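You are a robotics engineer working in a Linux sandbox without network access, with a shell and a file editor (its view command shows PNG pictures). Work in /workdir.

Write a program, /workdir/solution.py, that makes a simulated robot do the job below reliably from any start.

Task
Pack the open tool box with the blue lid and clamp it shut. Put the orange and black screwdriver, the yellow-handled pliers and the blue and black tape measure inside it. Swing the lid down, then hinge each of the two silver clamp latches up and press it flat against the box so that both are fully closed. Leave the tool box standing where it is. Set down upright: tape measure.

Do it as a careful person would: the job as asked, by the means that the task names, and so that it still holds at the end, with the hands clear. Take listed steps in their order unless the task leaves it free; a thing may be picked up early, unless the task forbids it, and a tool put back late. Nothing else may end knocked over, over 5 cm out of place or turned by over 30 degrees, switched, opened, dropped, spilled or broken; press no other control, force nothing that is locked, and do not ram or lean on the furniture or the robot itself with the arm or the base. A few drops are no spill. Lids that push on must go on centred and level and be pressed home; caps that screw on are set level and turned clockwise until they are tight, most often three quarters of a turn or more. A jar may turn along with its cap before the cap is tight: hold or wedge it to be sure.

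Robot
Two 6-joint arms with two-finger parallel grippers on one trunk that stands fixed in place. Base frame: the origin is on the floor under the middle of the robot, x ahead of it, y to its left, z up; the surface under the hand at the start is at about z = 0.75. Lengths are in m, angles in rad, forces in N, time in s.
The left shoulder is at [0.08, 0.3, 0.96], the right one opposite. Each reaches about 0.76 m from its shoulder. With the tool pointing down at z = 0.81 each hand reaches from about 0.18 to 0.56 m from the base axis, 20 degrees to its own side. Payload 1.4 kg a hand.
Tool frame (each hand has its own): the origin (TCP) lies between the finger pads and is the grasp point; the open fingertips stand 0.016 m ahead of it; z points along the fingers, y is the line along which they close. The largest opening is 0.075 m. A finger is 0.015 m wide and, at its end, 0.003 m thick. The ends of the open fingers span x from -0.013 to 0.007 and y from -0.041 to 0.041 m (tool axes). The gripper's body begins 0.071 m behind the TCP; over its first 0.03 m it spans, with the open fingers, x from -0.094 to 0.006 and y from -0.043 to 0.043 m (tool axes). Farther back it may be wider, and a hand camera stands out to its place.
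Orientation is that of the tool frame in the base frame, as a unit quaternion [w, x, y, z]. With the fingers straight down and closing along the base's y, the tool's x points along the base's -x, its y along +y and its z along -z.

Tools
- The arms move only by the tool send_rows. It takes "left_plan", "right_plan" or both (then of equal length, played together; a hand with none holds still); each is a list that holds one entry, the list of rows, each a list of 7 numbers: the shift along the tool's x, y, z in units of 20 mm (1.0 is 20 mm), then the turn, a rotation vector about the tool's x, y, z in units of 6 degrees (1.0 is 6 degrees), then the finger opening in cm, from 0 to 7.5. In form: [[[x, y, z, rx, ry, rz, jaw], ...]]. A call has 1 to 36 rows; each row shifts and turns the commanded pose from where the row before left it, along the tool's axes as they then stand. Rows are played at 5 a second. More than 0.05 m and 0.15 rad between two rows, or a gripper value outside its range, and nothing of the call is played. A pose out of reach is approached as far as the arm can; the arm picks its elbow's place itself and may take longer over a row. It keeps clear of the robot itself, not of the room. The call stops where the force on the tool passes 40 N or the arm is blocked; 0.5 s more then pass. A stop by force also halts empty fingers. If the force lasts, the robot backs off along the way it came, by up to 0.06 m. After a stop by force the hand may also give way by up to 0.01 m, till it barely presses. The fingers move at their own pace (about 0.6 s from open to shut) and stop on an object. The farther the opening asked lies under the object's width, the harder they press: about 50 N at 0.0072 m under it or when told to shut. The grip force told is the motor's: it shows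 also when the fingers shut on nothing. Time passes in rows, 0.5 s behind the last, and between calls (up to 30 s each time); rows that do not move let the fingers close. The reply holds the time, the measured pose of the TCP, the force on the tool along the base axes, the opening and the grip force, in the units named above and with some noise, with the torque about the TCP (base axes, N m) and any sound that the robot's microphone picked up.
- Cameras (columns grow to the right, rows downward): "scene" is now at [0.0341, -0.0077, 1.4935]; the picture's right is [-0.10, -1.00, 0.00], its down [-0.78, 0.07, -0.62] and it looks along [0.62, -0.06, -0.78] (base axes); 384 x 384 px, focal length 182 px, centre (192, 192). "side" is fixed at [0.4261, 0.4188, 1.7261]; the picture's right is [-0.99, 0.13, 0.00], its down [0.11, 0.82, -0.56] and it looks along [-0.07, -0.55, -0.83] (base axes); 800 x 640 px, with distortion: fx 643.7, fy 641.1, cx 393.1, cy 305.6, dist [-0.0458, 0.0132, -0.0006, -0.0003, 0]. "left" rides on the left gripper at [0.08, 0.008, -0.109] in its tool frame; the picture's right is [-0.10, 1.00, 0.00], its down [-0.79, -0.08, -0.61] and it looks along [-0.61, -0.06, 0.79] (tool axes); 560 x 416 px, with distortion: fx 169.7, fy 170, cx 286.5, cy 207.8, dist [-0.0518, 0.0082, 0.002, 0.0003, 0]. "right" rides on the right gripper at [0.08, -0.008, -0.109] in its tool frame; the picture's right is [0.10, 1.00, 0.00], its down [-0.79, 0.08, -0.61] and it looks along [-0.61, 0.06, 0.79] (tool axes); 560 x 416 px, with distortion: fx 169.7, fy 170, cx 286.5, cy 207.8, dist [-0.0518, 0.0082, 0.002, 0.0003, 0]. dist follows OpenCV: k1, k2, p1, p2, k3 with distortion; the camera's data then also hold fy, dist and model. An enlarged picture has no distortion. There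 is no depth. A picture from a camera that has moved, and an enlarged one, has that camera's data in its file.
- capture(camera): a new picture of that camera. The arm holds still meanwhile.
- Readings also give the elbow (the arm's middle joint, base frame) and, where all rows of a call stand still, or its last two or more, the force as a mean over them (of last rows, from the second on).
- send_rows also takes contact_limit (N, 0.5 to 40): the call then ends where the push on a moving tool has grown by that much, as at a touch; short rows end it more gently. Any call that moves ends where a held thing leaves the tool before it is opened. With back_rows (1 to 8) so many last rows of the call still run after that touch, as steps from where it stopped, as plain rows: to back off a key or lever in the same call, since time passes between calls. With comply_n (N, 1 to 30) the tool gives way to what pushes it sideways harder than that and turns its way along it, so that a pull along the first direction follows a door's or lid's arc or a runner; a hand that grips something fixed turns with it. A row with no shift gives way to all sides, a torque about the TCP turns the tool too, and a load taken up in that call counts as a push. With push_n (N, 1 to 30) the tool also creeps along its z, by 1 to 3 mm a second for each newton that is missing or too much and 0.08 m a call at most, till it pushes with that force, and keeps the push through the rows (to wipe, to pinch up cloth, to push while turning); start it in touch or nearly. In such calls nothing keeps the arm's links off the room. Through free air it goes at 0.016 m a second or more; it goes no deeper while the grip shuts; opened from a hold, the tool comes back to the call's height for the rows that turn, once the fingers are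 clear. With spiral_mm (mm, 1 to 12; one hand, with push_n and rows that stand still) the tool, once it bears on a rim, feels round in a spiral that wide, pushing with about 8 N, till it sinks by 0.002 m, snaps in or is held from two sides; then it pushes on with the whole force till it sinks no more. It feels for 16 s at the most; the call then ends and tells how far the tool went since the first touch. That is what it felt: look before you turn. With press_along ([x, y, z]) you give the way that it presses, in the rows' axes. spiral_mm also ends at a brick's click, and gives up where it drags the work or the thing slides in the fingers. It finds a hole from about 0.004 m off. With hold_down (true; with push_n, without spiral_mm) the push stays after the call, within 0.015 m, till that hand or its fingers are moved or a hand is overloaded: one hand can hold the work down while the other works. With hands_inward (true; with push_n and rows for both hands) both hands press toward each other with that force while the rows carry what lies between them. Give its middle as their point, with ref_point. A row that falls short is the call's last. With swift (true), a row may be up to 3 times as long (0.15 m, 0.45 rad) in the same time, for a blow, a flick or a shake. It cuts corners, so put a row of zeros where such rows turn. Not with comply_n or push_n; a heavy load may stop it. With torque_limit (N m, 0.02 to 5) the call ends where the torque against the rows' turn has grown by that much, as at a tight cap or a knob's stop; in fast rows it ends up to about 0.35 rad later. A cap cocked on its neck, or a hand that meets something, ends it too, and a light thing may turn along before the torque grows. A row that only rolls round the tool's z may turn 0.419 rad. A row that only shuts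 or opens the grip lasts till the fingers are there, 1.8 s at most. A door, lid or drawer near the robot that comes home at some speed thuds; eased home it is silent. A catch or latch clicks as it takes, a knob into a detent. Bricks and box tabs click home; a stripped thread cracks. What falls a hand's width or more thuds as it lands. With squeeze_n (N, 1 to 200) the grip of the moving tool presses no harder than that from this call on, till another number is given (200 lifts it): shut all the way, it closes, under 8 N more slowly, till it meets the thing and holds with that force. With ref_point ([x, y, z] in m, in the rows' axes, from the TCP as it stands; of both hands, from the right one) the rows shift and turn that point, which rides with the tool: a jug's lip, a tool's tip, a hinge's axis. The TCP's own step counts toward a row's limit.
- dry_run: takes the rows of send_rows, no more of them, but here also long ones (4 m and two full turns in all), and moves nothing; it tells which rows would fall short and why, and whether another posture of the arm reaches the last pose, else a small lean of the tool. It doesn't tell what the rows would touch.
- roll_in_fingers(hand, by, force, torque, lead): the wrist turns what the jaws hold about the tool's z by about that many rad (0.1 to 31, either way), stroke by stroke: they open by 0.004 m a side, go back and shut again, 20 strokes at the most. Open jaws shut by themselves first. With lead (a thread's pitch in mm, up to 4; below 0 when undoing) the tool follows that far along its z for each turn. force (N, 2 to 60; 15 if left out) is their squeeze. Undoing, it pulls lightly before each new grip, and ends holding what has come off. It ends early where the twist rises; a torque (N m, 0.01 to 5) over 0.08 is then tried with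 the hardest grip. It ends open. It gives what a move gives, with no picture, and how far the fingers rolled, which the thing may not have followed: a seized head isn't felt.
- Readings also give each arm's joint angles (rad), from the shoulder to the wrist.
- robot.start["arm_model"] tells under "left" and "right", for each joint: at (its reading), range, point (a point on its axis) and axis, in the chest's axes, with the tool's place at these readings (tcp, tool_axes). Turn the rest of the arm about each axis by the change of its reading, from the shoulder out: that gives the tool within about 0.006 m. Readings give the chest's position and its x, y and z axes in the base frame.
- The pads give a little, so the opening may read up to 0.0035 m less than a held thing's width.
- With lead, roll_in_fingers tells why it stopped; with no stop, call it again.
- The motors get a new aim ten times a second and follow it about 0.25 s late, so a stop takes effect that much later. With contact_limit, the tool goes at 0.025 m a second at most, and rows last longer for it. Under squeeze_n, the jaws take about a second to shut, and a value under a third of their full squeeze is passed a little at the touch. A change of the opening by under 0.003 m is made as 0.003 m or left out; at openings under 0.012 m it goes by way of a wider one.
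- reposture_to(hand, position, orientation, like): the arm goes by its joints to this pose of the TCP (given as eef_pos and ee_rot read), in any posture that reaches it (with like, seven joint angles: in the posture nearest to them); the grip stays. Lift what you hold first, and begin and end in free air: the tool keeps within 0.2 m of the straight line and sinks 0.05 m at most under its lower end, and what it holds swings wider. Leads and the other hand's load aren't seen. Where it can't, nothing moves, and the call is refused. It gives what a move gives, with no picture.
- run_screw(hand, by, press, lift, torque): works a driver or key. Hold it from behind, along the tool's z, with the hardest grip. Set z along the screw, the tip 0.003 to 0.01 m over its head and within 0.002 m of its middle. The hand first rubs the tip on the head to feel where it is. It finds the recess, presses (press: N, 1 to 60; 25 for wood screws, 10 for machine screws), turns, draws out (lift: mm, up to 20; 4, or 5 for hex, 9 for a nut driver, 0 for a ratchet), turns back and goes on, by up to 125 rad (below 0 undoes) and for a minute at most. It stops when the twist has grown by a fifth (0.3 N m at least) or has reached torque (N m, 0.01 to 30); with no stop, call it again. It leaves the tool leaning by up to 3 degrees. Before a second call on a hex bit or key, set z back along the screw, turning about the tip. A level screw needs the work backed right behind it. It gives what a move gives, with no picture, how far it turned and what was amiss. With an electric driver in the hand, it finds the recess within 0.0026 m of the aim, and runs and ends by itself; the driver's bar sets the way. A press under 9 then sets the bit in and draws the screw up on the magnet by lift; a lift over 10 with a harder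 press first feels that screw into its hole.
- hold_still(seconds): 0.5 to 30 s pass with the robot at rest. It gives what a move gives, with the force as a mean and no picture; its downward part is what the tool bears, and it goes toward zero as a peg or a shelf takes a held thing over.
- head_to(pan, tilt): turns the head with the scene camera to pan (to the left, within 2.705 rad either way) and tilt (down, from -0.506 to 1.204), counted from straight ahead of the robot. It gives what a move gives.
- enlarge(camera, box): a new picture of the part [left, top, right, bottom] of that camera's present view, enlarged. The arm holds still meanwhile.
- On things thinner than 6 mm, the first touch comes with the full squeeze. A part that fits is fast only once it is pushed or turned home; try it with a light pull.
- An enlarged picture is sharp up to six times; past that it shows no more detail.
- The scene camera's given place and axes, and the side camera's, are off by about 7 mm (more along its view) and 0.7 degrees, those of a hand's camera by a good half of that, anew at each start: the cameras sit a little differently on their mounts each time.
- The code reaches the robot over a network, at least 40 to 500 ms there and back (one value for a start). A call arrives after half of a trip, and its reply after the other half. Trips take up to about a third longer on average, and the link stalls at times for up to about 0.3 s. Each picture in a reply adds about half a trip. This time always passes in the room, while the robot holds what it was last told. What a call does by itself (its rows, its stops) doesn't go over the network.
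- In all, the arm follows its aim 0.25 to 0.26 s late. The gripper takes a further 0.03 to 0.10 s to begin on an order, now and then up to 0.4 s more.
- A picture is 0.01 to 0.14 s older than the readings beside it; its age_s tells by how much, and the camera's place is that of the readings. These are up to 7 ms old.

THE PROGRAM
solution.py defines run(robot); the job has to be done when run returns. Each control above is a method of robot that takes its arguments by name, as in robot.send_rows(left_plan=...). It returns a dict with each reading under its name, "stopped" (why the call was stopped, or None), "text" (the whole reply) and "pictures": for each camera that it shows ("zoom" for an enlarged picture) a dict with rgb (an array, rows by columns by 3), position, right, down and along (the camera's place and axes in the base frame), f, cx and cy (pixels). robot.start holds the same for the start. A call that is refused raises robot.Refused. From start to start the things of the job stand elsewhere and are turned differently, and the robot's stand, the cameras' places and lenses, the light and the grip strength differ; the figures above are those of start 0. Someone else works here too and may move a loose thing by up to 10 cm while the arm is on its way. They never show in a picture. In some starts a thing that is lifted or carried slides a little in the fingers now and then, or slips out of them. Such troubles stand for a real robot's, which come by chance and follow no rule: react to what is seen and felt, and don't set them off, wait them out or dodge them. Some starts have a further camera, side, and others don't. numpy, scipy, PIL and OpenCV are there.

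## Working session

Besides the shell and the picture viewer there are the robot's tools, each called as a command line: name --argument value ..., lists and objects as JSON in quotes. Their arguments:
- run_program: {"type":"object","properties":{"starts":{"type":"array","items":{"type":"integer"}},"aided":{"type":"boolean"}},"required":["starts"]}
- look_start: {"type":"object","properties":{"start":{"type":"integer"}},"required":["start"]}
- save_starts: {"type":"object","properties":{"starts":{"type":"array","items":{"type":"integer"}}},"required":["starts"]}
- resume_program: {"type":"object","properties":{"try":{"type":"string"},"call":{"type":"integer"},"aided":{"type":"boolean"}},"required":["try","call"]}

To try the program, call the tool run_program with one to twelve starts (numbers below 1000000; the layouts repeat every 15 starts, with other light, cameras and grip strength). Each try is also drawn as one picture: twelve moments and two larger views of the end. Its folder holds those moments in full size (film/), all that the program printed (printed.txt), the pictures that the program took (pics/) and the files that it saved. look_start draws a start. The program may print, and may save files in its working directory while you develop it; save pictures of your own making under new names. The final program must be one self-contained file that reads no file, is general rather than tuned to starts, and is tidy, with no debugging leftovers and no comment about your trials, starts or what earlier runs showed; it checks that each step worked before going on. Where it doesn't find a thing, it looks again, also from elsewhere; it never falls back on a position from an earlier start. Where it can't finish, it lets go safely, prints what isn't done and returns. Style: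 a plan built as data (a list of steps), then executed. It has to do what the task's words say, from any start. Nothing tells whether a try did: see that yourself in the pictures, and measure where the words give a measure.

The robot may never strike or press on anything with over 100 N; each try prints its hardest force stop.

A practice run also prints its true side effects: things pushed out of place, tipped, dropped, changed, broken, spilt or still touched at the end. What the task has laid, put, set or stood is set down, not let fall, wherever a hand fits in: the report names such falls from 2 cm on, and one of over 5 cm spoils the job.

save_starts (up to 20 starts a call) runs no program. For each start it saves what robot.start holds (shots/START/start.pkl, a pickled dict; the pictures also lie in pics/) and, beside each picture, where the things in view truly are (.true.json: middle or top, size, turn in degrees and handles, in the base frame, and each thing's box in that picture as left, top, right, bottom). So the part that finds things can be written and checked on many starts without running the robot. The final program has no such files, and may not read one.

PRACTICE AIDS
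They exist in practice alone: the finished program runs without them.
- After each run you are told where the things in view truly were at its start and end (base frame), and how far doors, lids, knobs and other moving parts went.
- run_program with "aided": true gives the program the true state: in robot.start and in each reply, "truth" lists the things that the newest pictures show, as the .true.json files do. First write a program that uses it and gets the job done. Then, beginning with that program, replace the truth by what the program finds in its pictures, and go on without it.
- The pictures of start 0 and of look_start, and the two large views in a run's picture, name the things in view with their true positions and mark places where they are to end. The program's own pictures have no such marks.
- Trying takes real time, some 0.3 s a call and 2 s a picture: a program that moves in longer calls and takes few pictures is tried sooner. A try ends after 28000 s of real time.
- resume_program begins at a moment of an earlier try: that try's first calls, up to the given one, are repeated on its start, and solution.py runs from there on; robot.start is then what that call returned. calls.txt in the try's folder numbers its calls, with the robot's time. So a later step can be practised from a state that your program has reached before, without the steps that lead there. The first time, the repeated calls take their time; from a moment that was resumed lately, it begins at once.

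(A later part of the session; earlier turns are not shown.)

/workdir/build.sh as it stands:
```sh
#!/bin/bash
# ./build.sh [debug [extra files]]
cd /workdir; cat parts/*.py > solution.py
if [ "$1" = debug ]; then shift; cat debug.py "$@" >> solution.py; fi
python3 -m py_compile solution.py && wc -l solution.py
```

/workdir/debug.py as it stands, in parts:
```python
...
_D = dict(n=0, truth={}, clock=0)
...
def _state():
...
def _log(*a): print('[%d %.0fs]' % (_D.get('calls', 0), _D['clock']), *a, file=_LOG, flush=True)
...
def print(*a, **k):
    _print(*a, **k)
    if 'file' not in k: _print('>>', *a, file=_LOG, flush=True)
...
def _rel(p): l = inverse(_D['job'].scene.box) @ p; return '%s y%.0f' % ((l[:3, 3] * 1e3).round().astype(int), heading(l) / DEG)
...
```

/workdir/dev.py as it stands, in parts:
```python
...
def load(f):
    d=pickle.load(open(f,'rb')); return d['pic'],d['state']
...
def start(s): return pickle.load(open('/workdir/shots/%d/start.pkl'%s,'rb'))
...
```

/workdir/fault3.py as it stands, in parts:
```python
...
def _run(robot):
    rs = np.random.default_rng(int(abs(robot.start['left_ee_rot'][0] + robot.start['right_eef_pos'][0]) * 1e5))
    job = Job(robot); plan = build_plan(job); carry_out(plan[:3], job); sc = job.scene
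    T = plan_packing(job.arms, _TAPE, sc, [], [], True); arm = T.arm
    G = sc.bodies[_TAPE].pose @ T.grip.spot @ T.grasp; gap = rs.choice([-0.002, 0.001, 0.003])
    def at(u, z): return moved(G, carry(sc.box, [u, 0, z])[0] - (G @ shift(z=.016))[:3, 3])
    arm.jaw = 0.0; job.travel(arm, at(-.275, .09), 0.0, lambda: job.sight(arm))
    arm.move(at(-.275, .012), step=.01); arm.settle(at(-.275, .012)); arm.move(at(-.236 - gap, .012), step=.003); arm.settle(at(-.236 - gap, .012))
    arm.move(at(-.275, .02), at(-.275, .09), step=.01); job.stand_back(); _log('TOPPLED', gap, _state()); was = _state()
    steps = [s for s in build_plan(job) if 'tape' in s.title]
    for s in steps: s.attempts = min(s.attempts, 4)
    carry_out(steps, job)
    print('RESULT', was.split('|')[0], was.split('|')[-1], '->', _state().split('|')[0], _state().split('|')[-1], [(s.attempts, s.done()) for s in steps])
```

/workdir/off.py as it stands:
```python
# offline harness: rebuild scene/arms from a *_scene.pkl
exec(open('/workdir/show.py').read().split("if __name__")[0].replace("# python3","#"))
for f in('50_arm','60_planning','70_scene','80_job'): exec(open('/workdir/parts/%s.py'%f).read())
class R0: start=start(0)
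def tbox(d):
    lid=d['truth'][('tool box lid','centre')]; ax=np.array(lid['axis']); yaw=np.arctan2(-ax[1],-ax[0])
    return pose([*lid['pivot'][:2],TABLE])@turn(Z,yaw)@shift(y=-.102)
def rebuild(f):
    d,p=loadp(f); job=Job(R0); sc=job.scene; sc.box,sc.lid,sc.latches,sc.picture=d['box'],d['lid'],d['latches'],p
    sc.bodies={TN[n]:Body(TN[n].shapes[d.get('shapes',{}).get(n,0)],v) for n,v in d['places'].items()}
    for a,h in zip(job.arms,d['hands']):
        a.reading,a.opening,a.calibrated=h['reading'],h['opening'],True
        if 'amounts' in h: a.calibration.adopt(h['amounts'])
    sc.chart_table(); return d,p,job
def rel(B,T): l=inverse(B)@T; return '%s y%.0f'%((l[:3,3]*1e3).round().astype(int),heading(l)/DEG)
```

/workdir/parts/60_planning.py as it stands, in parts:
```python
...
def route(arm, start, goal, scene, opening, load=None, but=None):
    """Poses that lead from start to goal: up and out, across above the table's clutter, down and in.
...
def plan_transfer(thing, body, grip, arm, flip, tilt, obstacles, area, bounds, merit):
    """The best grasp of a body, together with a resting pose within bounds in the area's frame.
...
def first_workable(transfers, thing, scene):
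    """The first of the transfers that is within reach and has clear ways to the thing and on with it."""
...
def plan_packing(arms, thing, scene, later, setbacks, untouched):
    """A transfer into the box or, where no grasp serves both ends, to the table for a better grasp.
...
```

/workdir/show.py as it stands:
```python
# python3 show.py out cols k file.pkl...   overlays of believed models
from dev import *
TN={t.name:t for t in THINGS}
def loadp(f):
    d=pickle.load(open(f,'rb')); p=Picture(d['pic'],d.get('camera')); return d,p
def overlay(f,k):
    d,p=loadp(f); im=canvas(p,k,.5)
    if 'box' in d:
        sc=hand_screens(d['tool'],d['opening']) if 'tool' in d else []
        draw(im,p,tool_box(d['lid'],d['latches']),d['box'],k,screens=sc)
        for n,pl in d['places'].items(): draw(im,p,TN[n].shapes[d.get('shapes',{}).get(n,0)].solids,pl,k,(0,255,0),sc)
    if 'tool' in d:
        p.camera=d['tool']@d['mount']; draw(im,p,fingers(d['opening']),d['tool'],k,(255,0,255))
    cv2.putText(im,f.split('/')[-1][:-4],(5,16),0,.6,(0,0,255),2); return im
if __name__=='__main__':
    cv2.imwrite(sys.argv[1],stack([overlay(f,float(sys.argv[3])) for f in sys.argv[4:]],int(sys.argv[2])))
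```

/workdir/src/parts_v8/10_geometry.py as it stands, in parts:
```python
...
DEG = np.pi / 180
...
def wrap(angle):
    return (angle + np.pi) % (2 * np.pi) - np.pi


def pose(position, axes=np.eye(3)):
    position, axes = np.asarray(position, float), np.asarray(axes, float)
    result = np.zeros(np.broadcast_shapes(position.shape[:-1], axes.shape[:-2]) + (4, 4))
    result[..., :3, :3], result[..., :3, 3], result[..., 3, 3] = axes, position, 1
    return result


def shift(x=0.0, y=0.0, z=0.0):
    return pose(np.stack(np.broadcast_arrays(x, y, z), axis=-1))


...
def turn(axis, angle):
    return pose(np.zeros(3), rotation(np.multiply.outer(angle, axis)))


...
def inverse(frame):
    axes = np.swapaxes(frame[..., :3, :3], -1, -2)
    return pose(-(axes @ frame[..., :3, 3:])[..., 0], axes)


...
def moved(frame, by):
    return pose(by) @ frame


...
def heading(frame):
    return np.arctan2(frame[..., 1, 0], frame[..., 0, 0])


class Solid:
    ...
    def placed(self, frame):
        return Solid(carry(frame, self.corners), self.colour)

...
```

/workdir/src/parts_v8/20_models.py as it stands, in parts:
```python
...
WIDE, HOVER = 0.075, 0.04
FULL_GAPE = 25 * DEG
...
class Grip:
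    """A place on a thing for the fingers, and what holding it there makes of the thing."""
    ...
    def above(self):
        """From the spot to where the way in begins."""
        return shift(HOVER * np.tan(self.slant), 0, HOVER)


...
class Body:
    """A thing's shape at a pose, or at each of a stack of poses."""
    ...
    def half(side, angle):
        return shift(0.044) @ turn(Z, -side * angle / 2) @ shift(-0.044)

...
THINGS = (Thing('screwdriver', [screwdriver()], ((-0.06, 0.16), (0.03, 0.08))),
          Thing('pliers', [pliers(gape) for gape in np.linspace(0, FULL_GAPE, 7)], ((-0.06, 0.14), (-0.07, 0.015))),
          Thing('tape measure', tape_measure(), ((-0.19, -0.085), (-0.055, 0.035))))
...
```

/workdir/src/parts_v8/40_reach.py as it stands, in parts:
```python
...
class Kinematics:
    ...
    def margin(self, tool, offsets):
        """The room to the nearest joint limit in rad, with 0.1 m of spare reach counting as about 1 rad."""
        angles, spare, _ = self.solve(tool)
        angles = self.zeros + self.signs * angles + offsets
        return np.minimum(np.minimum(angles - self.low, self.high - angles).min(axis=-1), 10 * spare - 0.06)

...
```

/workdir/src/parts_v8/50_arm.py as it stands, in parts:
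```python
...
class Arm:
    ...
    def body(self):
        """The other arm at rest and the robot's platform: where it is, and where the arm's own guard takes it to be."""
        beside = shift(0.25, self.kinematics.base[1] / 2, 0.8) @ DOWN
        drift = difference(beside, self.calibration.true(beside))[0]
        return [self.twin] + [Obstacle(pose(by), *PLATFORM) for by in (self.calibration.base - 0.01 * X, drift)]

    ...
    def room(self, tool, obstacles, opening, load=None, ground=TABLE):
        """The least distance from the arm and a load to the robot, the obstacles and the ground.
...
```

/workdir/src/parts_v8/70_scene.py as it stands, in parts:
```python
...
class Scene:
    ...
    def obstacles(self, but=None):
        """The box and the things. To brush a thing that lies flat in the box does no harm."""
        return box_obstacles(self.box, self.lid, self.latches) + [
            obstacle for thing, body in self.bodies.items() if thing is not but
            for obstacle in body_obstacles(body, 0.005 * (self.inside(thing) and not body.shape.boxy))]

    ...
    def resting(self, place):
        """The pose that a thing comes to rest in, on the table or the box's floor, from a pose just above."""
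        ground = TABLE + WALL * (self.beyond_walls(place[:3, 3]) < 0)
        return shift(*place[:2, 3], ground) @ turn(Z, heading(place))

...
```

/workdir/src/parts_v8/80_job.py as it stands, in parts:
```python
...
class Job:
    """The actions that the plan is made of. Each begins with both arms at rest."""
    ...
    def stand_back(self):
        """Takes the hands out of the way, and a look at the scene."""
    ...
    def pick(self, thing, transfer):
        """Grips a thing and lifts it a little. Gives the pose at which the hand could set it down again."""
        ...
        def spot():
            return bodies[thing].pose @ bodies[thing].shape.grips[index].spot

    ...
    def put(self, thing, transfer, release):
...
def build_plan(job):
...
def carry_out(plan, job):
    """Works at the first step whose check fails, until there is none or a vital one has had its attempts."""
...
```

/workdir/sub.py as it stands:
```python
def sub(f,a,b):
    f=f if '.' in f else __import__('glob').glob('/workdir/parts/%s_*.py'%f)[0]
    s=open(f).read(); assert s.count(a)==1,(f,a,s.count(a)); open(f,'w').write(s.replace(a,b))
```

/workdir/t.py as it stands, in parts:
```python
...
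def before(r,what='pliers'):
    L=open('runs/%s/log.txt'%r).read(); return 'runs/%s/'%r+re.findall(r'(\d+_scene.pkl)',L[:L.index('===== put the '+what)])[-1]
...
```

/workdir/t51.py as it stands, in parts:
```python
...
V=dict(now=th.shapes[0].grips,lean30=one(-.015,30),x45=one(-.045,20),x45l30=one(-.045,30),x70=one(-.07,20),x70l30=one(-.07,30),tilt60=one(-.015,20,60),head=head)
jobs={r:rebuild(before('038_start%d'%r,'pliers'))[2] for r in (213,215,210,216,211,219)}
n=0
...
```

```bash
cd /workdir && export OMP_NUM_THREADS=1 OPENBLAS_NUM_THREADS=1 && cat > t52.py <<'EOF'
from t import *
import off
th=THINGS[1]
def fw(transfers,thing,scene):
    for T in transfers[:5]:
        arm,grip=T.arm,T.grip; b=scene.bodies[thing]; above=b.pose@grip.spot@grip.above@T.grasp; G=b.pose@grip.spot@T.grasp; o=''
        if T.rating>0:
            try: route(arm,arm.rest,above,scene,grip.opening); o+='in '; route(arm,above,moved(T.release,HOVER*Z),scene,grip.width,T.load,thing); o+='out'
            except Trouble: pass
        P=np.array([G,above])
        print('   g%d %s r%.2f c%.2f z%s margin %s room %s'%(b.shape.grips.index(grip),arm.side[0],T.rating,T.cost,T.grasp[:3,2].round(2),arm.margin(P).round(2),(1e3*arm.room(P,scene.obstacles(thing),grip.opening)).round()),rel(scene.box,T.release@T.load.pose),o,flush=True)
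        if o.endswith('out'): return T
    print('   --')
off.first_workable=fw
for a in sys.argv[1:]:
    r,u,v,y=map(int,a.split(','));  job=rebuild(before('038_start%d'%r,'pliers'))[2]; sc=job.scene; print(a)
    sc.bodies[th]=Body(sc.bodies[th].shape,sc.box@shift(u/1e3,v/1e3)@turn(Z,y*DEG))
    try: plan_packing(job.arms,th,sc,[THINGS[2]],[],True)
    except Trouble as e: print(e)
EOF
(python3 t52.py 222,-155,258,-56 > o1.txt 2>&1 &) ; python3 t52.py 215,-149,203,-40 215,-162,177,-18; cat o1.txt
```

```text
215,-149,203,-40
   g0 l r-1.39 c11.48 z[ 0.69  0.15 -0.71] margin [-0.32 -0.35] room [ -5. -16.] [ -5 -14   9] y-38 
   g0 l r-1.05 c13.46 z[ 0.69  0.14 -0.71] margin [-0.26 -0.25] room [-3. 12.] [-31 -11   4] y-49 
   g0 r r-4.21 c33.59 z[-0.69  0.14 -0.71] margin [-1.05 -1.03] room [-59. -69.] [  3 -30   4] y-175 
   g0 r r-5.16 c45.28 z[-0.69  0.15 -0.71] margin [-1.27 -1.29] room [-63. -53.] [  0 -19   5] y-167 
   --
   g1 l r-0.34 c4.05 z[ 0.72  0.08 -0.69] margin [ 0.02 -0.01] room [-0. -5.] [-126 -316    4] y-48 
   g2 l r-0.34 c4.15 z[ 0.67  0.34 -0.66] margin [-0.06 -0.09] room [ 5. -5.] [-148 -235    2] y-15 
   g1 l r-0.22 c4.31 z[ 0.68  0.24 -0.69] margin [0.22 0.22] room [-3. -3.] [-261 -240    8] y-92 
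   g2 l r-0.51 c4.82 z[ 0.52  0.37 -0.77] margin [-0.13 -0.13] room [-13. -23.] [-218 -303    7] y-72 
   g0 l r-1.12 c7.87 z[ 0.6   0.14 -0.79] margin [-0.28 -0.28] room [ 9. -1.] [-242 -139    2] y79 
   --
there is no way to move the pliers
215,-162,177,-18
   g0 l r-0.62 c10.06 z[ 0.35  0.06 -0.94] margin [-0.15 -0.15] room [-38. -48.] [-37 -13   9] y-43 
   g0 l r-0.70 c12.37 z[ 0.58 -0.05 -0.81] margin [-0.13 -0.17] room [-31. -41.] [-72  28   9] y-20 
   g0 r r-6.01 c56.09 z[-0.61  0.14 -0.78] margin [-1.5 -1.5] room [-43. -47.] [  2 -11   9] y-180 
   g0 r r-6.00 c57.00 z[-0.69  0.15 -0.71] margin [-1.48 -1.5 ] room [-61. -64.] [ -2 -19   5] y-168 
   --
   g2 l r-0.26 c3.78 z[ 0.56 -0.02 -0.83] margin [-0.06 -0.06] room [ 6. -4.] [-214 -310    6] y-65 
   g0 l r-0.50 c4.12 z[ 0.31 -0.02 -0.95] margin [-0.13 -0.13] room [-29. -39.] [-258 -166    2] y102 
   g2 l r-0.37 c4.24 z[ 0.71  0.04 -0.7 ] margin [-0.06 -0.09] room [ 5. -6.] [-208 -250    2] y-44 
   g1 l r-0.50 c4.46 z[ 0.7  -0.25 -0.67] margin [-0.1  -0.13] room [ -6. -17.] [-174 -241    3] y-37 
   g0 l r-0.68 c4.55 z[ 0.55 -0.   -0.83] margin [-0.13 -0.17] room [-33. -43.] [-177 -298    0] y-39 
   --
there is no way to move the pliers
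222,-155,258,-56
   g0 l r-3.06 c21.49 z[-0.69  0.15 -0.71] margin [-0.73 -0.77] room [-66. -76.] [-14 -39   8] y-160 
   g0 l r-3.16 c25.36 z[-0.56  0.14 -0.82] margin [-0.78 -0.79] room [-64. -72.] [-17  -8   8] y148 
   g0 r r-5.46 c49.23 z[-0.69  0.15 -0.71] margin [-1.36 -1.34] room [-33. -61.] [ 26 -19   6] y-166 
   g0 r r-7.24 c78.88 z[-0.69  0.15 -0.71] margin [-1.8  -1.81] room [-50. -48.] [ -2 -25   4] y-157 
   --
   g1 l r-0.11 c3.88 z[ 0.46  0.38 -0.8 ] margin [ 0.01 -0.03] room [14.  4.] [-160 -290    0] y-73 
   g1 l r-0.16 c4.11 z[ 0.53  0.37 -0.76] margin [-0.   -0.04] room [28. 18.] [-235  212    0] y-21 
   g2 l r-0.60 c5.26 z[-0.66  0.33 -0.67] margin [-0.13 -0.15] room [-51. -52.] [-128 -253    2] y152 
   g1 l r-0.68 c5.28 z[-0.42  0.31 -0.85] margin [-0.13 -0.17] room [-30. -40.] [-176 -292    2] y133 
   g2 l r-0.64 c5.46 z[-0.43  0.38 -0.82] margin [-0.15 -0.16] room [-64. -70.] [-196 -306    5] y118 
   --
there is no way to move the pliers
```

```bash
cd /workdir && export OMP_NUM_THREADS=1 OPENBLAS_NUM_THREADS=1 && cat > e2.py <<'EOF'
from sub import sub
sub('20', """        handle = shift(-0.015, side * 0.018, 0.008) @ turn(Z, -side * 6.5 * DEG)
        grips.append(Grip(frame @ handle, half(side, FULL_GAPE) @ handle, -1, 0.014, 0.028,
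                          (20 * DEG, 10 * DEG, 0.006), 14 * DEG, drawback=0.4))
""", """        # One handle alone is best taken near the joint; its far end serves where the hand cannot get there.
        for x, y, splay, lean, along, drawback in ((-0.015, 0.018, 6.5, 20, 0.006, 0.4),
                                                   (-0.055, 0.0213, 1, 30, 0.018, 1.6)):
            handle = shift(x, side * y, 0.008) @ turn(Z, -side * splay * DEG)
            grips.append(Grip(frame @ handle, half(side, FULL_GAPE) @ handle, -1, 0.014, 0.028,
                              (lean * DEG, 10 * DEG, along), 14 * DEG, drawback))
""")
EOF
python3 e2.py; (python3 t52.py 222,-155,258,-56 211,-180,152,-144 213,-175,146,-152 > o1.txt 2>&1 &) ; python3 t52.py 215,-149,203,-40 215,-162,177,-18 219,-200,148,-165 213,-180,167,-128 | grep -v "g0 \|--" | cut -c1-130; grep -v "g0 \|--" o1.txt | cut -c1-130
```

```text
215,-149,203,-40
   g2 l r1.12 c1.97 z[ 0.65  0.25 -0.71] margin [0.36 0.33] room [27. 20.] [-214 -228    1] y-60 in out
215,-162,177,-18
   g2 l r1.10 c1.98 z[ 0.69 -0.08 -0.72] margin [0.44 0.4 ] room [20. 19.] [-215 -303    0] y-69 in out
219,-200,148,-165
   g2 l r0.64 c2.76 z[-0.61  0.47 -0.64] margin [0.39 0.37] room [18. 10.] [ -16 -313    2] y-165 in out
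213,-180,167,-128
   g2 l r0.80 c2.24 z[-0.53  0.42 -0.74] margin [0.33 0.31] room [29. 19.] [-227 -304    0] y144 in out
222,-155,258,-56
   g2 l r0.56 c2.51 z[ 0.1   0.49 -0.86] margin [0.29 0.29] room [28. 17.] [-150 -251    2] y-45 in out
211,-180,152,-144
   g2 l r0.99 c2.08 z[-0.47  0.42 -0.78] margin [0.34 0.3 ] room [21. 15.] [ -61 -319    3] y-118 in out
213,-175,146,-152
   g2 l r0.29 c3.72 z[-0.62  0.45 -0.65] margin [0.08 0.07] room [15.  4.] [-226 -304    1] y150 in out
```

```bash
cd /workdir && cat > fault4.py <<'EOF'


# ======================= fault injection (development only) =======================
def _run(robot):
    rs = np.random.default_rng(int(abs(robot.start['left_ee_rot'][0] + robot.start['right_eef_pos'][0]) * 1e5))
    job = Job(robot); plan = build_plan(job); carry_out(plan[:3], job); sc = job.scene; th = THINGS[1]; body = sc.bodies[th]
    targets = [(-149, 210, -40), (-165, 187, -18), (-155, 258, -56), (-200, 158, -165), (-180, 162, -144), (-180, 172, -128)]
    for k in rs.permutation(6):
        u, v, y = targets[k]; u, v = u / 1e3, v / 1e3
        merit = lambda resting: (np.full(len(resting.pose), 1.4), 20 * wrap(heading(inverse(sc.box) @ resting.pose) - y * DEG) ** 2)
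        ts = sorted((plan_transfer(th, body, body.shape.grips[g], job.arms[0], f, (-1, 1), sc.obstacles(th), sc.box, [(u - .004, u + .004), (v - .004, v + .004)], merit) for g in (2, 4) for f in (0, np.pi)), key=lambda t: t.cost)
        if T := first_workable([t for t in ts if t.rating > .1][:2], th, sc): break
    else: return print('no way')
    _D.update(T=T, thing=th); _log('TARGET', targets[k], T.rating, T.grasp[:3, 2], _rel(T.release @ T.load.pose))
    try: job.pick(th, T); job.put(th, T, T.release)
    except Trouble as e: print('fault:', e)
    job.placed.clear(); job.stand_back(); _log('TOPPLED', _state()); was = _state()
    steps = [s for s in build_plan(job) if 'pliers' in s.title]
    for s in steps: s.attempts = min(s.attempts, 5)
    carry_out(steps, job)
    print('RESULT', was.split('|')[0], was.split('|')[-2], '->', _state().split('|')[0], _state().split('|')[-2], [(s.attempts, s.done()) for s in steps])
EOF
./build.sh debug fault4.py
```

```text
1854 solution.py
```

run_program --starts '[5,12,9,3]' --aided true

```text
start 5: the program ran to its end; ended at 382 s after 157 calls; force stops 0; side effects: none; picture: runs/039_start5/film.png
truly, at the start (base frame, m): cross screwdriver middle [0.318, -0.106, 0.765], turned -135.0 degrees; tool box top [0.622, -0.127, 0.754], turned -45.0 degrees; pliers middle [0.595, 0.182, 0.758], turned -135.0 degrees; tape measure middle [0.459, 0.036, 0.783], turned -135.0 degrees; tool box lid middle [0.742, -0.008, 0.965], turned to 105.0 degrees (shut 0.0, open 105.0); left tool box latch middle [0.448, -0.144, 0.832], turned to 90.0 degrees (shut 0.0, open 90.0); right tool box latch middle [0.606, -0.302, 0.832], turned to 90.0 degrees (shut 0.0, open 90.0); test lamp switch middle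 [0.499, -0.515, 0.779], turned to 7.0 degrees (shut -7.0, open 7.0); violet test lamp middle [0.531, -0.511, 0.792], turned 97.0 degrees; tool box middle [0.619, -0.13, 0.811], turned -45.0 degrees; violet test lamp cord middle [0.251, -0.58, 0.756]; tracker power switch middle [0.421, -0.633, 0.8], turned to -7.0 degrees (shut -7.0, open 7.0); log key middle [0.385, -0.668, 0.798], slid to -0.0 (shut 0.0, open 0.005)
truly, at the end (base frame, m): cross screwdriver middle [0.318, -0.106, 0.765], turned -135.0 degrees; tool box top [0.622, -0.127, 0.754], turned -45.0 degrees; pliers middle [0.619, -0.131, 0.762], turned -53.0 degrees; tape measure middle [0.459, 0.036, 0.783], turned -135.0 degrees; tool box lid middle [0.742, -0.008, 0.965], turned to 105.0 degrees (shut 0.0, open 105.0); left tool box latch middle [0.448, -0.144, 0.832], turned to 90.0 degrees (shut 0.0, open 90.0); right tool box latch middle [0.606, -0.302, 0.832], turned to 90.0 degrees (shut 0.0, open 90.0); test lamp switch middle [0.499, -0.515, 0.779], turned to 7.0 degrees (shut -7.0, open 7.0); violet test lamp cord middle [0.251, -0.58, 0.756]; violet test lamp middle [0.531, -0.511, 0.792], turned 97.0 degrees; tracker power switch middle [0.421, -0.633, 0.8], turned to -7.0 degrees (shut -7.0, open 7.0); log key middle [0.385, -0.668, 0.798], slid to -0.0 (shut 0.0, open 0.005); calibration key middle [0.35, -0.704, 0.798], slid to -0.0 (shut 0.0, open 0.005); record key middle [0.315, -0.739, 0.798], slid to -0.0 (shut 0.0, open 0.005); tool box middle [0.619, -0.131, 0.811], turned -45.0 degrees; violet test lamp plug middle [0.056, -0.707, 0.825], turned 135.0 degrees
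truly, parts that move: tool box lid turns from 0 (shut) to 105 (open) degrees: 105 at the start, 105 to 105 on the way, 105 at the end; left tool box latch turns from 0 (shut) to 90 (open) degrees: 90 at the start, 90 to 90 on the way, 90 at the end; right tool box latch turns from 0 (shut) to 90 (open) degrees: 90 at the start, 90 to 90 on the way, 90 at the end; test lamp switch turns from -7 (shut) to 7 (open) degrees: 7 at the start, 7 to 7 on the way, 7 at the end; tracker power switch turns from -7 (shut) to 7 (open) degrees: -7 at the start, -7 to -7 on the way, -7 at the end; log key slides from 0 (shut) to 5 (open) mm: -0 at the start, -0 to -0 on the way, -0 at the end; record key slides from 0 (shut) to 5 (open) mm: -0 at the start, -0 to -0 on the way, -0 at the end; calibration key slides from 0 (shut) to 5 (open) mm: -0 at the start, -0 to -0 on the way, -0 at the end
RESULT box [ 0.622 -0.127] -45   plie [-190  176    8] y-136 t1  -> box [ 0.622 -0.127] -45   plie [ 1 -5 12] y-8 t1  [(3, True), (4, True)]

start 12: the program ran to its end; ended at 367 s after 158 calls; force stops 0; side effects: none; picture: runs/039_start12/film.png
truly, at the start (base frame, m): cross screwdriver middle [0.318, -0.035, 0.765], turned -135.0 degrees; tool box top [0.622, -0.057, 0.754], turned -45.0 degrees; pliers middle [0.595, 0.252, 0.758], turned -135.0 degrees; tape measure middle [0.459, 0.107, 0.783], turned -135.0 degrees; tool box lid middle [0.742, 0.063, 0.965], turned to 105.0 degrees (shut 0.0, open 105.0); left tool box latch middle [0.448, -0.073, 0.832], turned to 90.0 degrees (shut 0.0, open 90.0); right tool box latch middle [0.606, -0.231, 0.832], turned to 90.0 degrees (shut 0.0, open 90.0); test lamp switch middle [0.499, -0.444, 0.779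], turned to 7.0 degrees (shut -7.0, open 7.0); violet test lamp middle [0.531, -0.44, 0.792], turned 97.0 degrees; tracker power switch middle [0.421, -0.562, 0.8], turned to -7.0 degrees (shut -7.0, open 7.0); violet test lamp cord middle [0.251, -0.509, 0.756]; log key middle [0.385, -0.598, 0.798], slid to -0.0 (shut 0.0, open 0.005); tool box middle [0.619, -0.06, 0.811], turned -45.0 degrees; record key middle [0.315, -0.668, 0.798], slid to -0.0 (shut 0.0, open 0.005); blue marker box middle [0.633, -0.661, 0.784], turned -147.0 degrees
truly, at the end (base frame, m): cross screwdriver middle [0.318, -0.035, 0.765], turned -135.0 degrees; tool box top [0.622, -0.057, 0.754], turned -45.0 degrees; pliers middle [0.643, -0.062, 0.762], turned 133.0 degrees; tape measure middle [0.459, 0.107, 0.783], turned -135.0 degrees; tool box lid middle [0.742, 0.063, 0.965], turned to 105.0 degrees (shut 0.0, open 105.0); left tool box latch middle [0.448, -0.073, 0.832], turned to 90.0 degrees (shut 0.0, open 90.0); right tool box latch middle [0.606, -0.231, 0.832], turned to 90.0 degrees (shut 0.0, open 90.0); test lamp switch middle [0.499, -0.444, 0.779], turned to 7.0 degrees (shut -7.0, open 7.0); tracker power switch middle [0.421, -0.562, 0.8], turned to -7.0 degrees (shut -7.0, open 7.0); violet test lamp cord middle [0.251, -0.509, 0.756]; violet test lamp middle [0.531, -0.44, 0.792], turned 97.0 degrees; log key middle [0.385, -0.598, 0.798], slid to -0.0 (shut 0.0, open 0.005); calibration key middle [0.35, -0.633, 0.798], slid to -0.0 (shut 0.0, open 0.005); record key middle [0.315, -0.668, 0.798], slid to -0.0 (shut 0.0, open 0.005); violet test lamp plug middle [0.056, -0.636, 0.825], turned 135.0 degrees; marker tracker cord middle [0.195, -0.697, 0.762]
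truly, parts that move: tool box lid turns from 0 (shut) to 105 (open) degrees: 105 at the start, 105 to 105 on the way, 105 at the end; left tool box latch turns from 0 (shut) to 90 (open) degrees: 90 at the start, 90 to 90 on the way, 90 at the end; right tool box latch turns from 0 (shut) to 90 (open) degrees: 90 at the start, 90 to 90 on the way, 90 at the end; test lamp switch turns from -7 (shut) to 7 (open) degrees: 7 at the start, 7 to 7 on the way, 7 at the end; tracker power switch turns from -7 (shut) to 7 (open) degrees: -7 at the start, -7 to -7 on the way, -7 at the end; log key slides from 0 (shut) to 5 (open) mm: -0 at the start, -0 to -0 on the way, -0 at the end; record key slides from 0 (shut) to 5 (open) mm: -0 at the start, -0 to -0 on the way, -0 at the end; calibration key slides from 0 (shut) to 5 (open) mm: -0 at the start, -0 to -0 on the way, -0 at the end
RESULT box [ 0.622 -0.056] -45   plie [-180  180    8] y-136 t1  -> box [ 0.622 -0.056] -45   plie [19 11 12] y178 t1  [(3, True), (4, True)]

start 9: the program ran to its end; ended at 357 s after 165 calls; force stops 0; side effects: none; picture: runs/039_start9/film.png
truly, at the start (base frame, m): cross screwdriver middle [0.283, -0.071, 0.765], turned -135.0 degrees; tool box top [0.587, -0.092, 0.754], turned -45.0 degrees; pliers middle [0.56, 0.217, 0.758], turned -135.0 degrees; tape measure middle [0.424, 0.071, 0.783], turned -135.0 degrees; tool box lid middle [0.706, 0.028, 0.965], turned to 105.0 degrees (shut 0.0, open 105.0); left tool box latch middle [0.412, -0.108, 0.832], turned to 90.0 degrees (shut 0.0, open 90.0); right tool box latch middle [0.571, -0.267, 0.832], turned to 90.0 degrees (shut 0.0, open 90.0); test lamp switch middle [0.464, -0.479, 0.779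], turned to 7.0 degrees (shut -7.0, open 7.0); violet test lamp middle [0.495, -0.475, 0.792], turned 97.0 degrees; tool box middle [0.584, -0.095, 0.811], turned -45.0 degrees; tracker power switch middle [0.386, -0.598, 0.8], turned to -7.0 degrees (shut -7.0, open 7.0); violet test lamp cord middle [0.216, -0.544, 0.756]; log key middle [0.35, -0.633, 0.798], slid to -0.0 (shut 0.0, open 0.005); calibration key middle [0.315, -0.668, 0.798], slid to -0.0 (shut 0.0, open 0.005); record key middle [0.279, -0.704, 0.798], slid to -0.0 (shut 0.0, open 0.005)
truly, at the end (base frame, m): cross screwdriver middle [0.283, -0.071, 0.765], turned -135.0 degrees; tool box top [0.587, -0.092, 0.754], turned -45.0 degrees; pliers middle [0.626, -0.108, 0.762], turned 129.0 degrees; tape measure middle [0.424, 0.071, 0.783], turned -135.0 degrees; tool box lid middle [0.706, 0.028, 0.965], turned to 105.0 degrees (shut 0.0, open 105.0); left tool box latch middle [0.412, -0.108, 0.832], turned to 90.0 degrees (shut 0.0, open 90.0); right tool box latch middle [0.571, -0.267, 0.832], turned to 90.0 degrees (shut 0.0, open 90.0); test lamp switch middle [0.464, -0.479, 0.779], turned to 7.0 degrees (shut -7.0, open 7.0); violet test lamp middle [0.495, -0.475, 0.792], turned 97.0 degrees; tracker power switch middle [0.386, -0.598, 0.8], turned to -7.0 degrees (shut -7.0, open 7.0); log key middle [0.35, -0.633, 0.798], slid to -0.0 (shut 0.0, open 0.005); violet test lamp cord middle [0.216, -0.544, 0.756]; calibration key middle [0.315, -0.668, 0.798], slid to -0.0 (shut 0.0, open 0.005); record key middle [0.279, -0.704, 0.798], slid to -0.0 (shut 0.0, open 0.005); tool box middle [0.584, -0.095, 0.811], turned -45.0 degrees; blue marker box middle [0.598, -0.697, 0.784],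 turned -147.0 degrees
truly, parts that move: tool box lid turns from 0 (shut) to 105 (open) degrees: 105 at the start, 105 to 105 on the way, 105 at the end; left tool box latch turns from 0 (shut) to 90 (open) degrees: 90 at the start, 90 to 90 on the way, 90 at the end; right tool box latch turns from 0 (shut) to 90 (open) degrees: 90 at the start, 90 to 90 on the way, 90 at the end; test lamp switch turns from -7 (shut) to 7 (open) degrees: 7 at the start, 7 to 7 on the way, 7 at the end; tracker power switch turns from -7 (shut) to 7 (open) degrees: -7 at the start, -7 to -7 on the way, -7 at the end; log key slides from 0 (shut) to 5 (open) mm: -0 at the start, -0 to -0 on the way, -0 at the end; calibration key slides from 0 (shut) to 5 (open) mm: -0 at the start, -0 to -0 on the way, -0 at the end; record key slides from 0 (shut) to 5 (open) mm: -0 at the start, -0 to -0 on the way, -0 at the end
RESULT box [ 0.587 -0.092] -45   plie [-201  177    8] y-157 t1  -> box [ 0.587 -0.092] -45   plie [39 16 12] y174 t1  [(3, True), (4, True)]

start 3: the program ran to its end; ended at 502 s after 218 calls; force stops 0; side effects: tool box was pushed out of place; picture: runs/039_start3/film.png
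truly, at the start (base frame, m): cross screwdriver middle [0.318, -0.035, 0.765], turned -135.0 degrees; tool box top [0.622, -0.057, 0.754], turned -45.0 degrees; pliers middle [0.595, 0.252, 0.758], turned -135.0 degrees; tape measure middle [0.459, 0.107, 0.783], turned -135.0 degrees; tool box lid middle [0.742, 0.063, 0.965], turned to 105.0 degrees (shut 0.0, open 105.0); left tool box latch middle [0.448, -0.073, 0.832], turned to 90.0 degrees (shut 0.0, open 90.0); right tool box latch middle [0.606, -0.231, 0.832], turned to 90.0 degrees (shut 0.0, open 90.0); test lamp switch middle [0.499, -0.444, 0.779], turned to 7.0 degrees (shut -7.0, open 7.0); violet test lamp middle [0.531, -0.44, 0.792], turned 97.0 degrees; tracker power switch middle [0.421, -0.562, 0.8], turned to -7.0 degrees (shut -7.0, open 7.0); violet test lamp cord middle [0.251, -0.509, 0.756]; log key middle [0.385, -0.598, 0.798], slid to -0.0 (shut 0.0, open 0.005); tool box middle [0.619, -0.06, 0.811], turned -45.0 degrees; blue marker box middle [0.633, -0.661, 0.784], turned -147.0 degrees
truly, at the end (base frame, m): cross screwdriver middle [0.318, -0.035, 0.765], turned -135.0 degrees; tool box top [0.633, -0.133, 0.754], turned -36.0 degrees; pliers middle [0.651, -0.136, 0.762], turned -23.0 degrees; tape measure middle [0.459, 0.102, 0.783], turned -134.0 degrees; tool box lid middle [0.733, 0.003, 0.965], turned to 105.0 degrees (shut 0.0, open 105.0); left tool box latch middle [0.463, -0.175, 0.832], turned to 90.0 degrees (shut 0.0, open 90.0); right tool box latch middle [0.643, -0.308, 0.832], turned to 90.0 degrees (shut 0.0, open 90.0); test lamp switch middle [0.499, -0.444, 0.779], turned to 7.0 degrees (shut -7.0, open 7.0); tracker power switch middle [0.421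, -0.562, 0.8], turned to -7.0 degrees (shut -7.0, open 7.0); violet test lamp cord middle [0.251, -0.509, 0.756]; log key middle [0.385, -0.598, 0.798], slid to -0.0 (shut 0.0, open 0.005); violet test lamp middle [0.531, -0.44, 0.792], turned 97.0 degrees; calibration key middle [0.35, -0.633, 0.798], slid to -0.0 (shut 0.0, open 0.005); record key middle [0.315, -0.668, 0.798], slid to -0.0 (shut 0.0, open 0.005); violet test lamp plug middle [0.056, -0.636, 0.825], turned 135.0 degrees; marker tracker cord middle [0.195, -0.697, 0.762]
truly, parts that move: tool box lid turns from 0 (shut) to 105 (open) degrees: 105 at the start, 105 to 105 on the way, 105 at the end; left tool box latch turns from 0 (shut) to 90 (open) degrees: 90 at the start, 90 to 90 on the way, 90 at the end; right tool box latch turns from 0 (shut) to 90 (open) degrees: 90 at the start, 90 to 90 on the way, 90 at the end; test lamp switch turns from -7 (shut) to 7 (open) degrees: 7 at the start, 7 to 7 on the way, 7 at the end; tracker power switch turns from -7 (shut) to 7 (open) degrees: -7 at the start, -7 to -7 on the way, -7 at the end; log key slides from 0 (shut) to 5 (open) mm: -0 at the start, -0 to -0 on the way, -0 at the end; calibration key slides from 0 (shut) to 5 (open) mm: -0 at the start, -0 to -0 on the way, -0 at the end; record key slides from 0 (shut) to 5 (open) mm: -0 at the start, -0 to -0 on the way, -0 at the end
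While trying to put the pliers in the box: the left hand lost what it held.
While trying to put the pliers in the box: the left hand lost what it held.
RESULT box [ 0.622 -0.056] -45   plie [-188  174    8] y-135 t1  -> box [ 0.633 -0.133] -36   plie [16  8 12] y13 t179  [(1, True), (4, True)]
```

```bash
cd /workdir && for s in 3; do echo "== $s"; sed -n '/TARGET/,$p' runs/039_start$s/log.txt | grep -v "find .* True\|grip 0.075" | sed 's/| 105.0 | 90.0 | 90.0 | cros[^|]*//; s/| tape.*//' | tr -s ' ' | cut -c1-170; done;  for s in 5 12 9; do echo "== $s"; sed -n '/TARGET/,$p' runs/039_start$s/log.txt | grep  "INHAND\|PLAN\|grip 0 200" | sed 's/.*INHAND/  /' | tr -s ' ' | cut -c1-130 | head -10; done
```

```text
== 3
[45 130s] TARGET (-180, 162, -144) 0.8909030276856634 [-0.4785 0.3543 -0.8035] [-181 158 6] y-142
[47 152s] 022_sight.pkl left sup 1.00 n 12 err [-0.5 -1.3 -0.6] [-0.1 0. -0. ] 
[47 152s] follow True sup 0.85 n 100 0 [-230 195 0] y-90
[50 156s] 023_sight.pkl left sup 0.75 n 12 err [-0.3 -1.1 0.1] [-0.2 0. 0. ] 
[50 156s] follow True sup 0.83 n 90 0 [-230 195 2] y-89
[60 167s] lowered mm [ 2.8 0.3 -1.2] deg [-0.1 -0.4 0.3] aim-read [ -3. -0. -12.] F [-3.8 -0.4 4.1] fz [2, 2, 1, 2, 1, 2, 2, 4, 6, 4]
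[61 170s] grip 0 12 -> 0.0137
[62 171s] grip 0 200 -> 0.0133
[65 174s] 024_sight.pkl left sup 0.00 n 0 err [0. 0. 0.] [0. 0. 0.] INHAND off [ 4. -18. -2.] tilt 2 vs 1 yaw -137 vs -146
[67 178s] 025_sight.pkl left sup 0.62 n 56 err [ 0.3 0.4 -0.2] [-0.1 0. -0.1] INHAND off [ 1. -19. -2.] tilt 10 vs 11 yaw -176 vs 175
[70 181s] 026_sight.pkl left sup 0.58 n 45 err [ 0.1 0.1 -0.4] [-0.1 0.1 0. ] INHAND off [ -0. -20. -2.] tilt 12 vs 12 yaw -179 vs 172
[80 190s] lowered mm [ 2.7 -0.8 1.7] deg [-0.3 -0.8 0.1] aim-read [ 2. -3. 2.] F [0. 0.6 0.5] fz [-1, -1, -2, 0, 0, -1, 0, 2, 2, 0]
[81 191s] grip 0.028 200 -> 0.0281
[85 200s] 027_scene.pkl box [ 0.621 -0.061] -44.0 lid 105 latches 90.0 90.0 
 TRUE box [ 0.622 -0.056] -45 | plie [-188 174 8] y-135 t1 
[85 200s] TOPPLED box [ 0.622 -0.056] -45 | plie [-188 174 8] y-135 t1 
[85 200s] ===== put the pliers in the box
[85 200s] PLAN pliers grip 2 left rating 0.88 z [-0.63 0.35 -0.69] y [ 0.05 -0.87 -0.49] rest [-129 -309 0] y149
[87 236s] 028_sight.pkl left sup 0.62 n 60 err [ 0.6 0.6 -0.3] [-0.1 0. -0.2] 
[87 236s] follow True sup 0.81 n 83 0 [-189 168 3] y-136
[90 239s] 029_sight.pkl left sup 0.43 n 49 err [0. 0. 0.] [0. 0. 0.] 
[90 239s] follow True sup 0.81 n 80 0 [-188 167 3] y-136
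[100 250s] lowered mm [-1.1 -0.7 -0.8] deg [-0.2 0.1 -0.1] aim-read [ -0. -0. -12.] F [-6. -0.4 4. ] fz [-3, 3, 1, 1, 1, 3, 2, 3, 5, 4]
[101 252s] grip 0 12 -> 0.0133
[102 254s] grip 0 200 -> 0.0125
[105 257s] 030_sight.pkl left sup 0.45 n 47 err [0. 0. 0.] [0. 0. 0.] INHAND off [ -9. -9. -21.] tilt 15 vs 1 yaw -172 vs 166
[106 262s] TEXT stopped in row 15 (left hand): the held thing left the tool; the commanded pose is now the measured one
>> While trying to put the pliers in the box: the left hand lost what it held.
[107 264s] grip 0 200 -> 0.0000
[111 272s] 031_scene.pkl box [ 0.62 -0.061] -43.9 lid 105 latches 90.0 90.0 
 TRUE box [ 0.622 -0.057] -45 | plie [-240 131 8] y-163 t1 
[111 272s] ===== put the pliers in the box
[111 272s] PLAN pliers grip 1 left rating 0.88 z [-0.7 0.21 -0.68] y [ 0.01 -0.95 -0.31] rest [ -46 -291 0] y142
[113 306s] 032_sight.pkl left sup 0.66 n 29 err [-0.7 -0.2 0.1] [-0. 0.1 -0. ] 
[113 306s] follow True sup 0.84 n 61 0 [-242 120 0] y-162
[116 309s] 033_sight.pkl left sup 0.65 n 20 err [-0.6 -0.5 -0.1] [-0.1 0.1 0. ] 
[116 309s] follow True sup 0.86 n 56 0 [-240 120 0] y-162
[126 320s] lowered mm [0.1 0.1 0.3] deg [-0.8 -0.1 -0.3] aim-read [ -1. 2. -13.] F [-3.2 -0.3 5.5] fz [2, 1, 4, 2, 1, 2, 3, 6, 9, 6]
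[127 323s] grip 0 12 -> 0.0156
[128 324s] grip 0 200 -> 0.0148
[131 327s] 034_sight.pkl left sup 0.64 n 14 err [ 0.3 0.9 -0.9] [ 0. -0. -0.] INHAND off [ 3. -17. -1.] tilt 3 vs 1 yaw 153 vs 141
[132 332s] TEXT stopped in row 12 (left hand): the held thing left the tool; the commanded pose is now the measured one
>> While trying to put the pliers in the box: the left hand lost what it held.
[133 334s] grip 0 200 -> 0.0000
[137 342s] 035_scene.pkl box [ 0.633 -0.137] -35.5 lid 105 latches 90.0 90.0 
 TRUE box [ 0.633 -0.133] -36 | plie [-312 149 8] y-156 t179 
[137 342s] ===== put the pliers in the box
[137 342s] PLAN pliers grip 1 left rating 1.24 z [-0.42 0.07 -0.91] y [-0.03 -1. -0.06] rest [-259 -212 0] y102
[139 376s] 036_sight.pkl left sup 1.00 n 39 err [0. 2.1 0.1] [-0.3 0.2 -0.2] 
[139 376s] follow True sup 0.84 n 70 0 [-320 153 0] y-154
[142 380s] 037_sight.pkl left sup 1.00 n 31 err [ 0.7 1.3 -0.4] [-0.2 0.1 -0.2] 
[142 380s] follow True sup 0.88 n 65 0 [-320 153 0] y-155
[152 390s] lowered mm [ 0.2 0.2 -2.4] deg [ 0. -0.2 0.1] aim-read [ -2. 3. -11.] F [-3.2 -0.4 4.9] fz [0, 1, 2, 1, 2, 1, 2, 6, 10, 5]
[153 393s] grip 0 12 -> 0.0152
[154 394s] grip 0 200 -> 0.0144
[157 397s] 038_sight.pkl left sup 0.97 n 32 err [ 0.5 1.3 -1.7] [-0.1 0.1 -0.2] INHAND off [-1. -3. -0.] tilt 176 vs 1 yaw 165 vs 156
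[159 406s] 039_sight.pkl left sup 0.79 n 42 err [ 0.9 5.2 -1.4] [ 0.3 -0.2 0.1] INHAND off [ 4. 16. -7.] tilt 169 vs 5 yaw 54 vs 71
[163 409s] 040_sight.pkl left sup 0.17 n 24 err [0. 0. 0.] [0. 0. 0.] INHAND off [10. 17. -8.] tilt 172 vs 1 yaw 50 vs 66
[169 414s] lowered mm [-1. -1.7 13.4] deg [-0.9 0.6 -0.7] aim-read [ 5. 2. -7.] F [ 1. -1.6 1.7] fz [-2, 0, 2, 1, 4, 2]
[170 416s] grip 0.028 200 -> 0.0281
[174 427s] 041_scene.pkl box [ 0.633 -0.137] -35.5 lid 105 latches 90.0 90.0 
 TRUE box [ 0.633 -0.133] -36 | plie [-278 -209 8] y86 t179 
[174 427s] ===== put the pliers in the box
[174 427s] PLAN pliers grip 0 right rating 1.29 z [ 0.64 0.02 -0.77] y [-0.02 1. 0.01] rest [16 -1 5] y8
[176 444s] 042_sight.pkl right sup 0.76 n 72 err [ 0.7 -1.5 0.2] [-0.2 -0.1 -0. ] 
[176 444s] follow True sup 0.94 n 88 5 [-260 -213 8] y99
[180 449s] 043_sight.pkl right sup 0.64 n 64 err [-0.4 0.6 -0.4] [-0.2 -0.1 0.1] 
[180 449s] follow True sup 0.96 n 94 5 [-261 -212 7] y98
[190 459s] lowered mm [-0.2 1.6 -3.6] deg [1. 0. 0.1] aim-read [-4. -0. -4.] F [-3.4 -3.7 5.7] fz [3, 2, 3, 1, 3, 2, 3, 3, 18, 6]
[191 463s] grip 0 12 -> 0.0505
[192 464s] grip 0 200 -> 0.0498
[195 467s] 044_sight.pkl right sup 0.72 n 65 err [-0.1 -0.8 -0.7] [-0.2 -0.1 0. ] INHAND off [ 5. 8. -4.] tilt 179 vs 1 yaw 68 vs 62
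[197 475s] 045_sight.pkl right sup 0.97 n 38 err [ 0.5 0.7 -0.5] [-0.3 -0.1 0. ] INHAND off [-1. 9. -2.] tilt 172 vs 7 yaw -23 vs -28
[202 479s] 046_sight.pkl right sup 0.00 n 0 err [0. 0. 0.] [0. 0. 0.] INHAND off [-0. 10. -3.] tilt 171 vs 8 yaw -22 vs -28
[213 489s] lowered mm [0.6 0.1 4.9] deg [-0.2 0. 0.1] aim-read [ 5. 6. -2.] F [-9.4 -4.4 1.3] fz [-1, -2, -1, -1, -1, 0, 0, 1, 1, 3, 1]
[214 491s] grip 0.063 200 -> 0.0631
[218 502s] 047_scene.pkl box [ 0.633 -0.137] -35.5 lid 105 latches 90.0 90.0 
 TRUE box [ 0.633 -0.133] -36 | plie [16 8 12] y13 t179 
>> RESULT box [ 0.622 -0.056] -45 plie [-188 174 8] y-135 t1 -> box [ 0.633 -0.133] -36 plie [16 8 12] y13 t179 [(1, True), (4, True)]
[218 502s] END box [ 0.633 -0.133] -36 | plie [16 8 12] y13 t179 
== 5
[63 189s] grip 0 200 -> 0.0133
 off [ 1. -22. -1.] tilt 1 vs 0 yaw -137 vs -147
 off [ 0. -20. -0.] tilt 13 vs 13 yaw -175 vs 175
 off [ -0. -20. -1.] tilt 12 vs 12 yaw -178 vs 171
[85 221s] PLAN pliers grip 2 left rating 0.98 z [-0.64 0.4 -0.66] y [-0.03 -0.87 -0.5 ] rest [-107 -318 1] y-141
[100 274s] grip 0 200 -> 0.0131
 off [ 4. -16. -1.] tilt 1 vs 1 yaw -180 vs 165
 off [ -1. -15. -8.] tilt 9 vs 2 yaw -169 vs 173
 off [ -2. -16. -9.] tilt 8 vs 2 yaw -167 vs 174
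[123 314s] PLAN pliers grip 0 right rating 0.89 z [ 0.32 0.05 -0.94] y [-0.01 -1. -0.06] rest [ 9 -4 8] y-9
== 12
[61 175s] grip 0 200 -> 0.0134
 off [ -5. -16. 1.] tilt 2 vs 1 yaw -136 vs -147
 off [ -5. -18. 0.] tilt 11 vs 11 yaw -176 vs 174
 off [ -7. -19. 0.] tilt 14 vs 13 yaw -179 vs 171
[82 204s] PLAN pliers grip 2 left rating 0.91 z [-0.58 0.42 -0.7 ] y [-0.02 -0.87 -0.5 ] rest [-127 -313 4] y155
[99 259s] grip 0 200 -> 0.0129
 off [ -1. -13. -3.] tilt 4 vs 1 yaw -179 vs 166
 off [ 0. -15. -7.] tilt 10 vs 9 yaw 125 vs 110
 off [ -1. -15. -9.] tilt 7 vs 5 yaw 126 vs 110
[123 298s] PLAN pliers grip 0 right rating 0.73 z [-0.31 -0.07 -0.95] y [-0.02 1. -0.07] rest [8 0 9] y172
== 9
[62 177s] grip 0 200 -> 0.0134
 off [ 1. -17. 1.] tilt 2 vs 0 yaw -136 vs -147
 off [ -2. -19. 2.] tilt 6 vs 7 yaw 163 vs 152
 off [ -0. -20. 2.] tilt 9 vs 10 yaw 161 vs 150
[85 205s] PLAN pliers grip 2 left rating 1.23 z [-0.6 0.41 -0.69] y [-0.02 -0.87 -0.5 ] rest [ -85 -315 1] y175
[101 256s] grip 0 200 -> 0.0131
 off [ -3. -19. -1.] tilt 2 vs 0 yaw 158 vs 144
 off [ -1. -20. -5.] tilt 6 vs 4 yaw 144 vs 130
 off [ -2. -20. -5.] tilt 5 vs 3 yaw 144 vs 130
[123 290s] PLAN pliers grip 0 right rating 1.25 z [-0.26 0. -0.97] y [ 0.01 1. -0. ] rest [31 1 8] y171
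```

```bash
cd /workdir && sed -n 130,138p runs/039_start3/calls.txt; ls runs/039_start3/film; cat > solution.py <<'EOF'
def run(robot):
    s = robot.start
    tr = s['truth']; tr = tr['things'] if isinstance(tr, dict) else tr
    print([(t['name'], t.get('centre', t.get('top'))) for t in tr if t['name'] in ('tool box lid', 'pliers')])
    print({k: s[k] for k in s if k.startswith('left')})
    for c in ('scene', 'left'): robot.capture(camera=c)
EOF
```

```text
130 326.8 s send_rows
131 327.0 s capture
132 332.4 s send_rows
133 333.8 s send_rows
134 335.5 s send_rows
135 340.4 s send_rows
136 342.3 s send_rows
137 342.5 s enlarge
138 376.0 s send_rows
00_0s.png
01_16s.png
02_56s.png
03_77s.png
04_96s.png
05_122s.png
06_170s.png
07_200s.png
08_262s.png
09_340s.png
10_444s.png
11_502s.png
```

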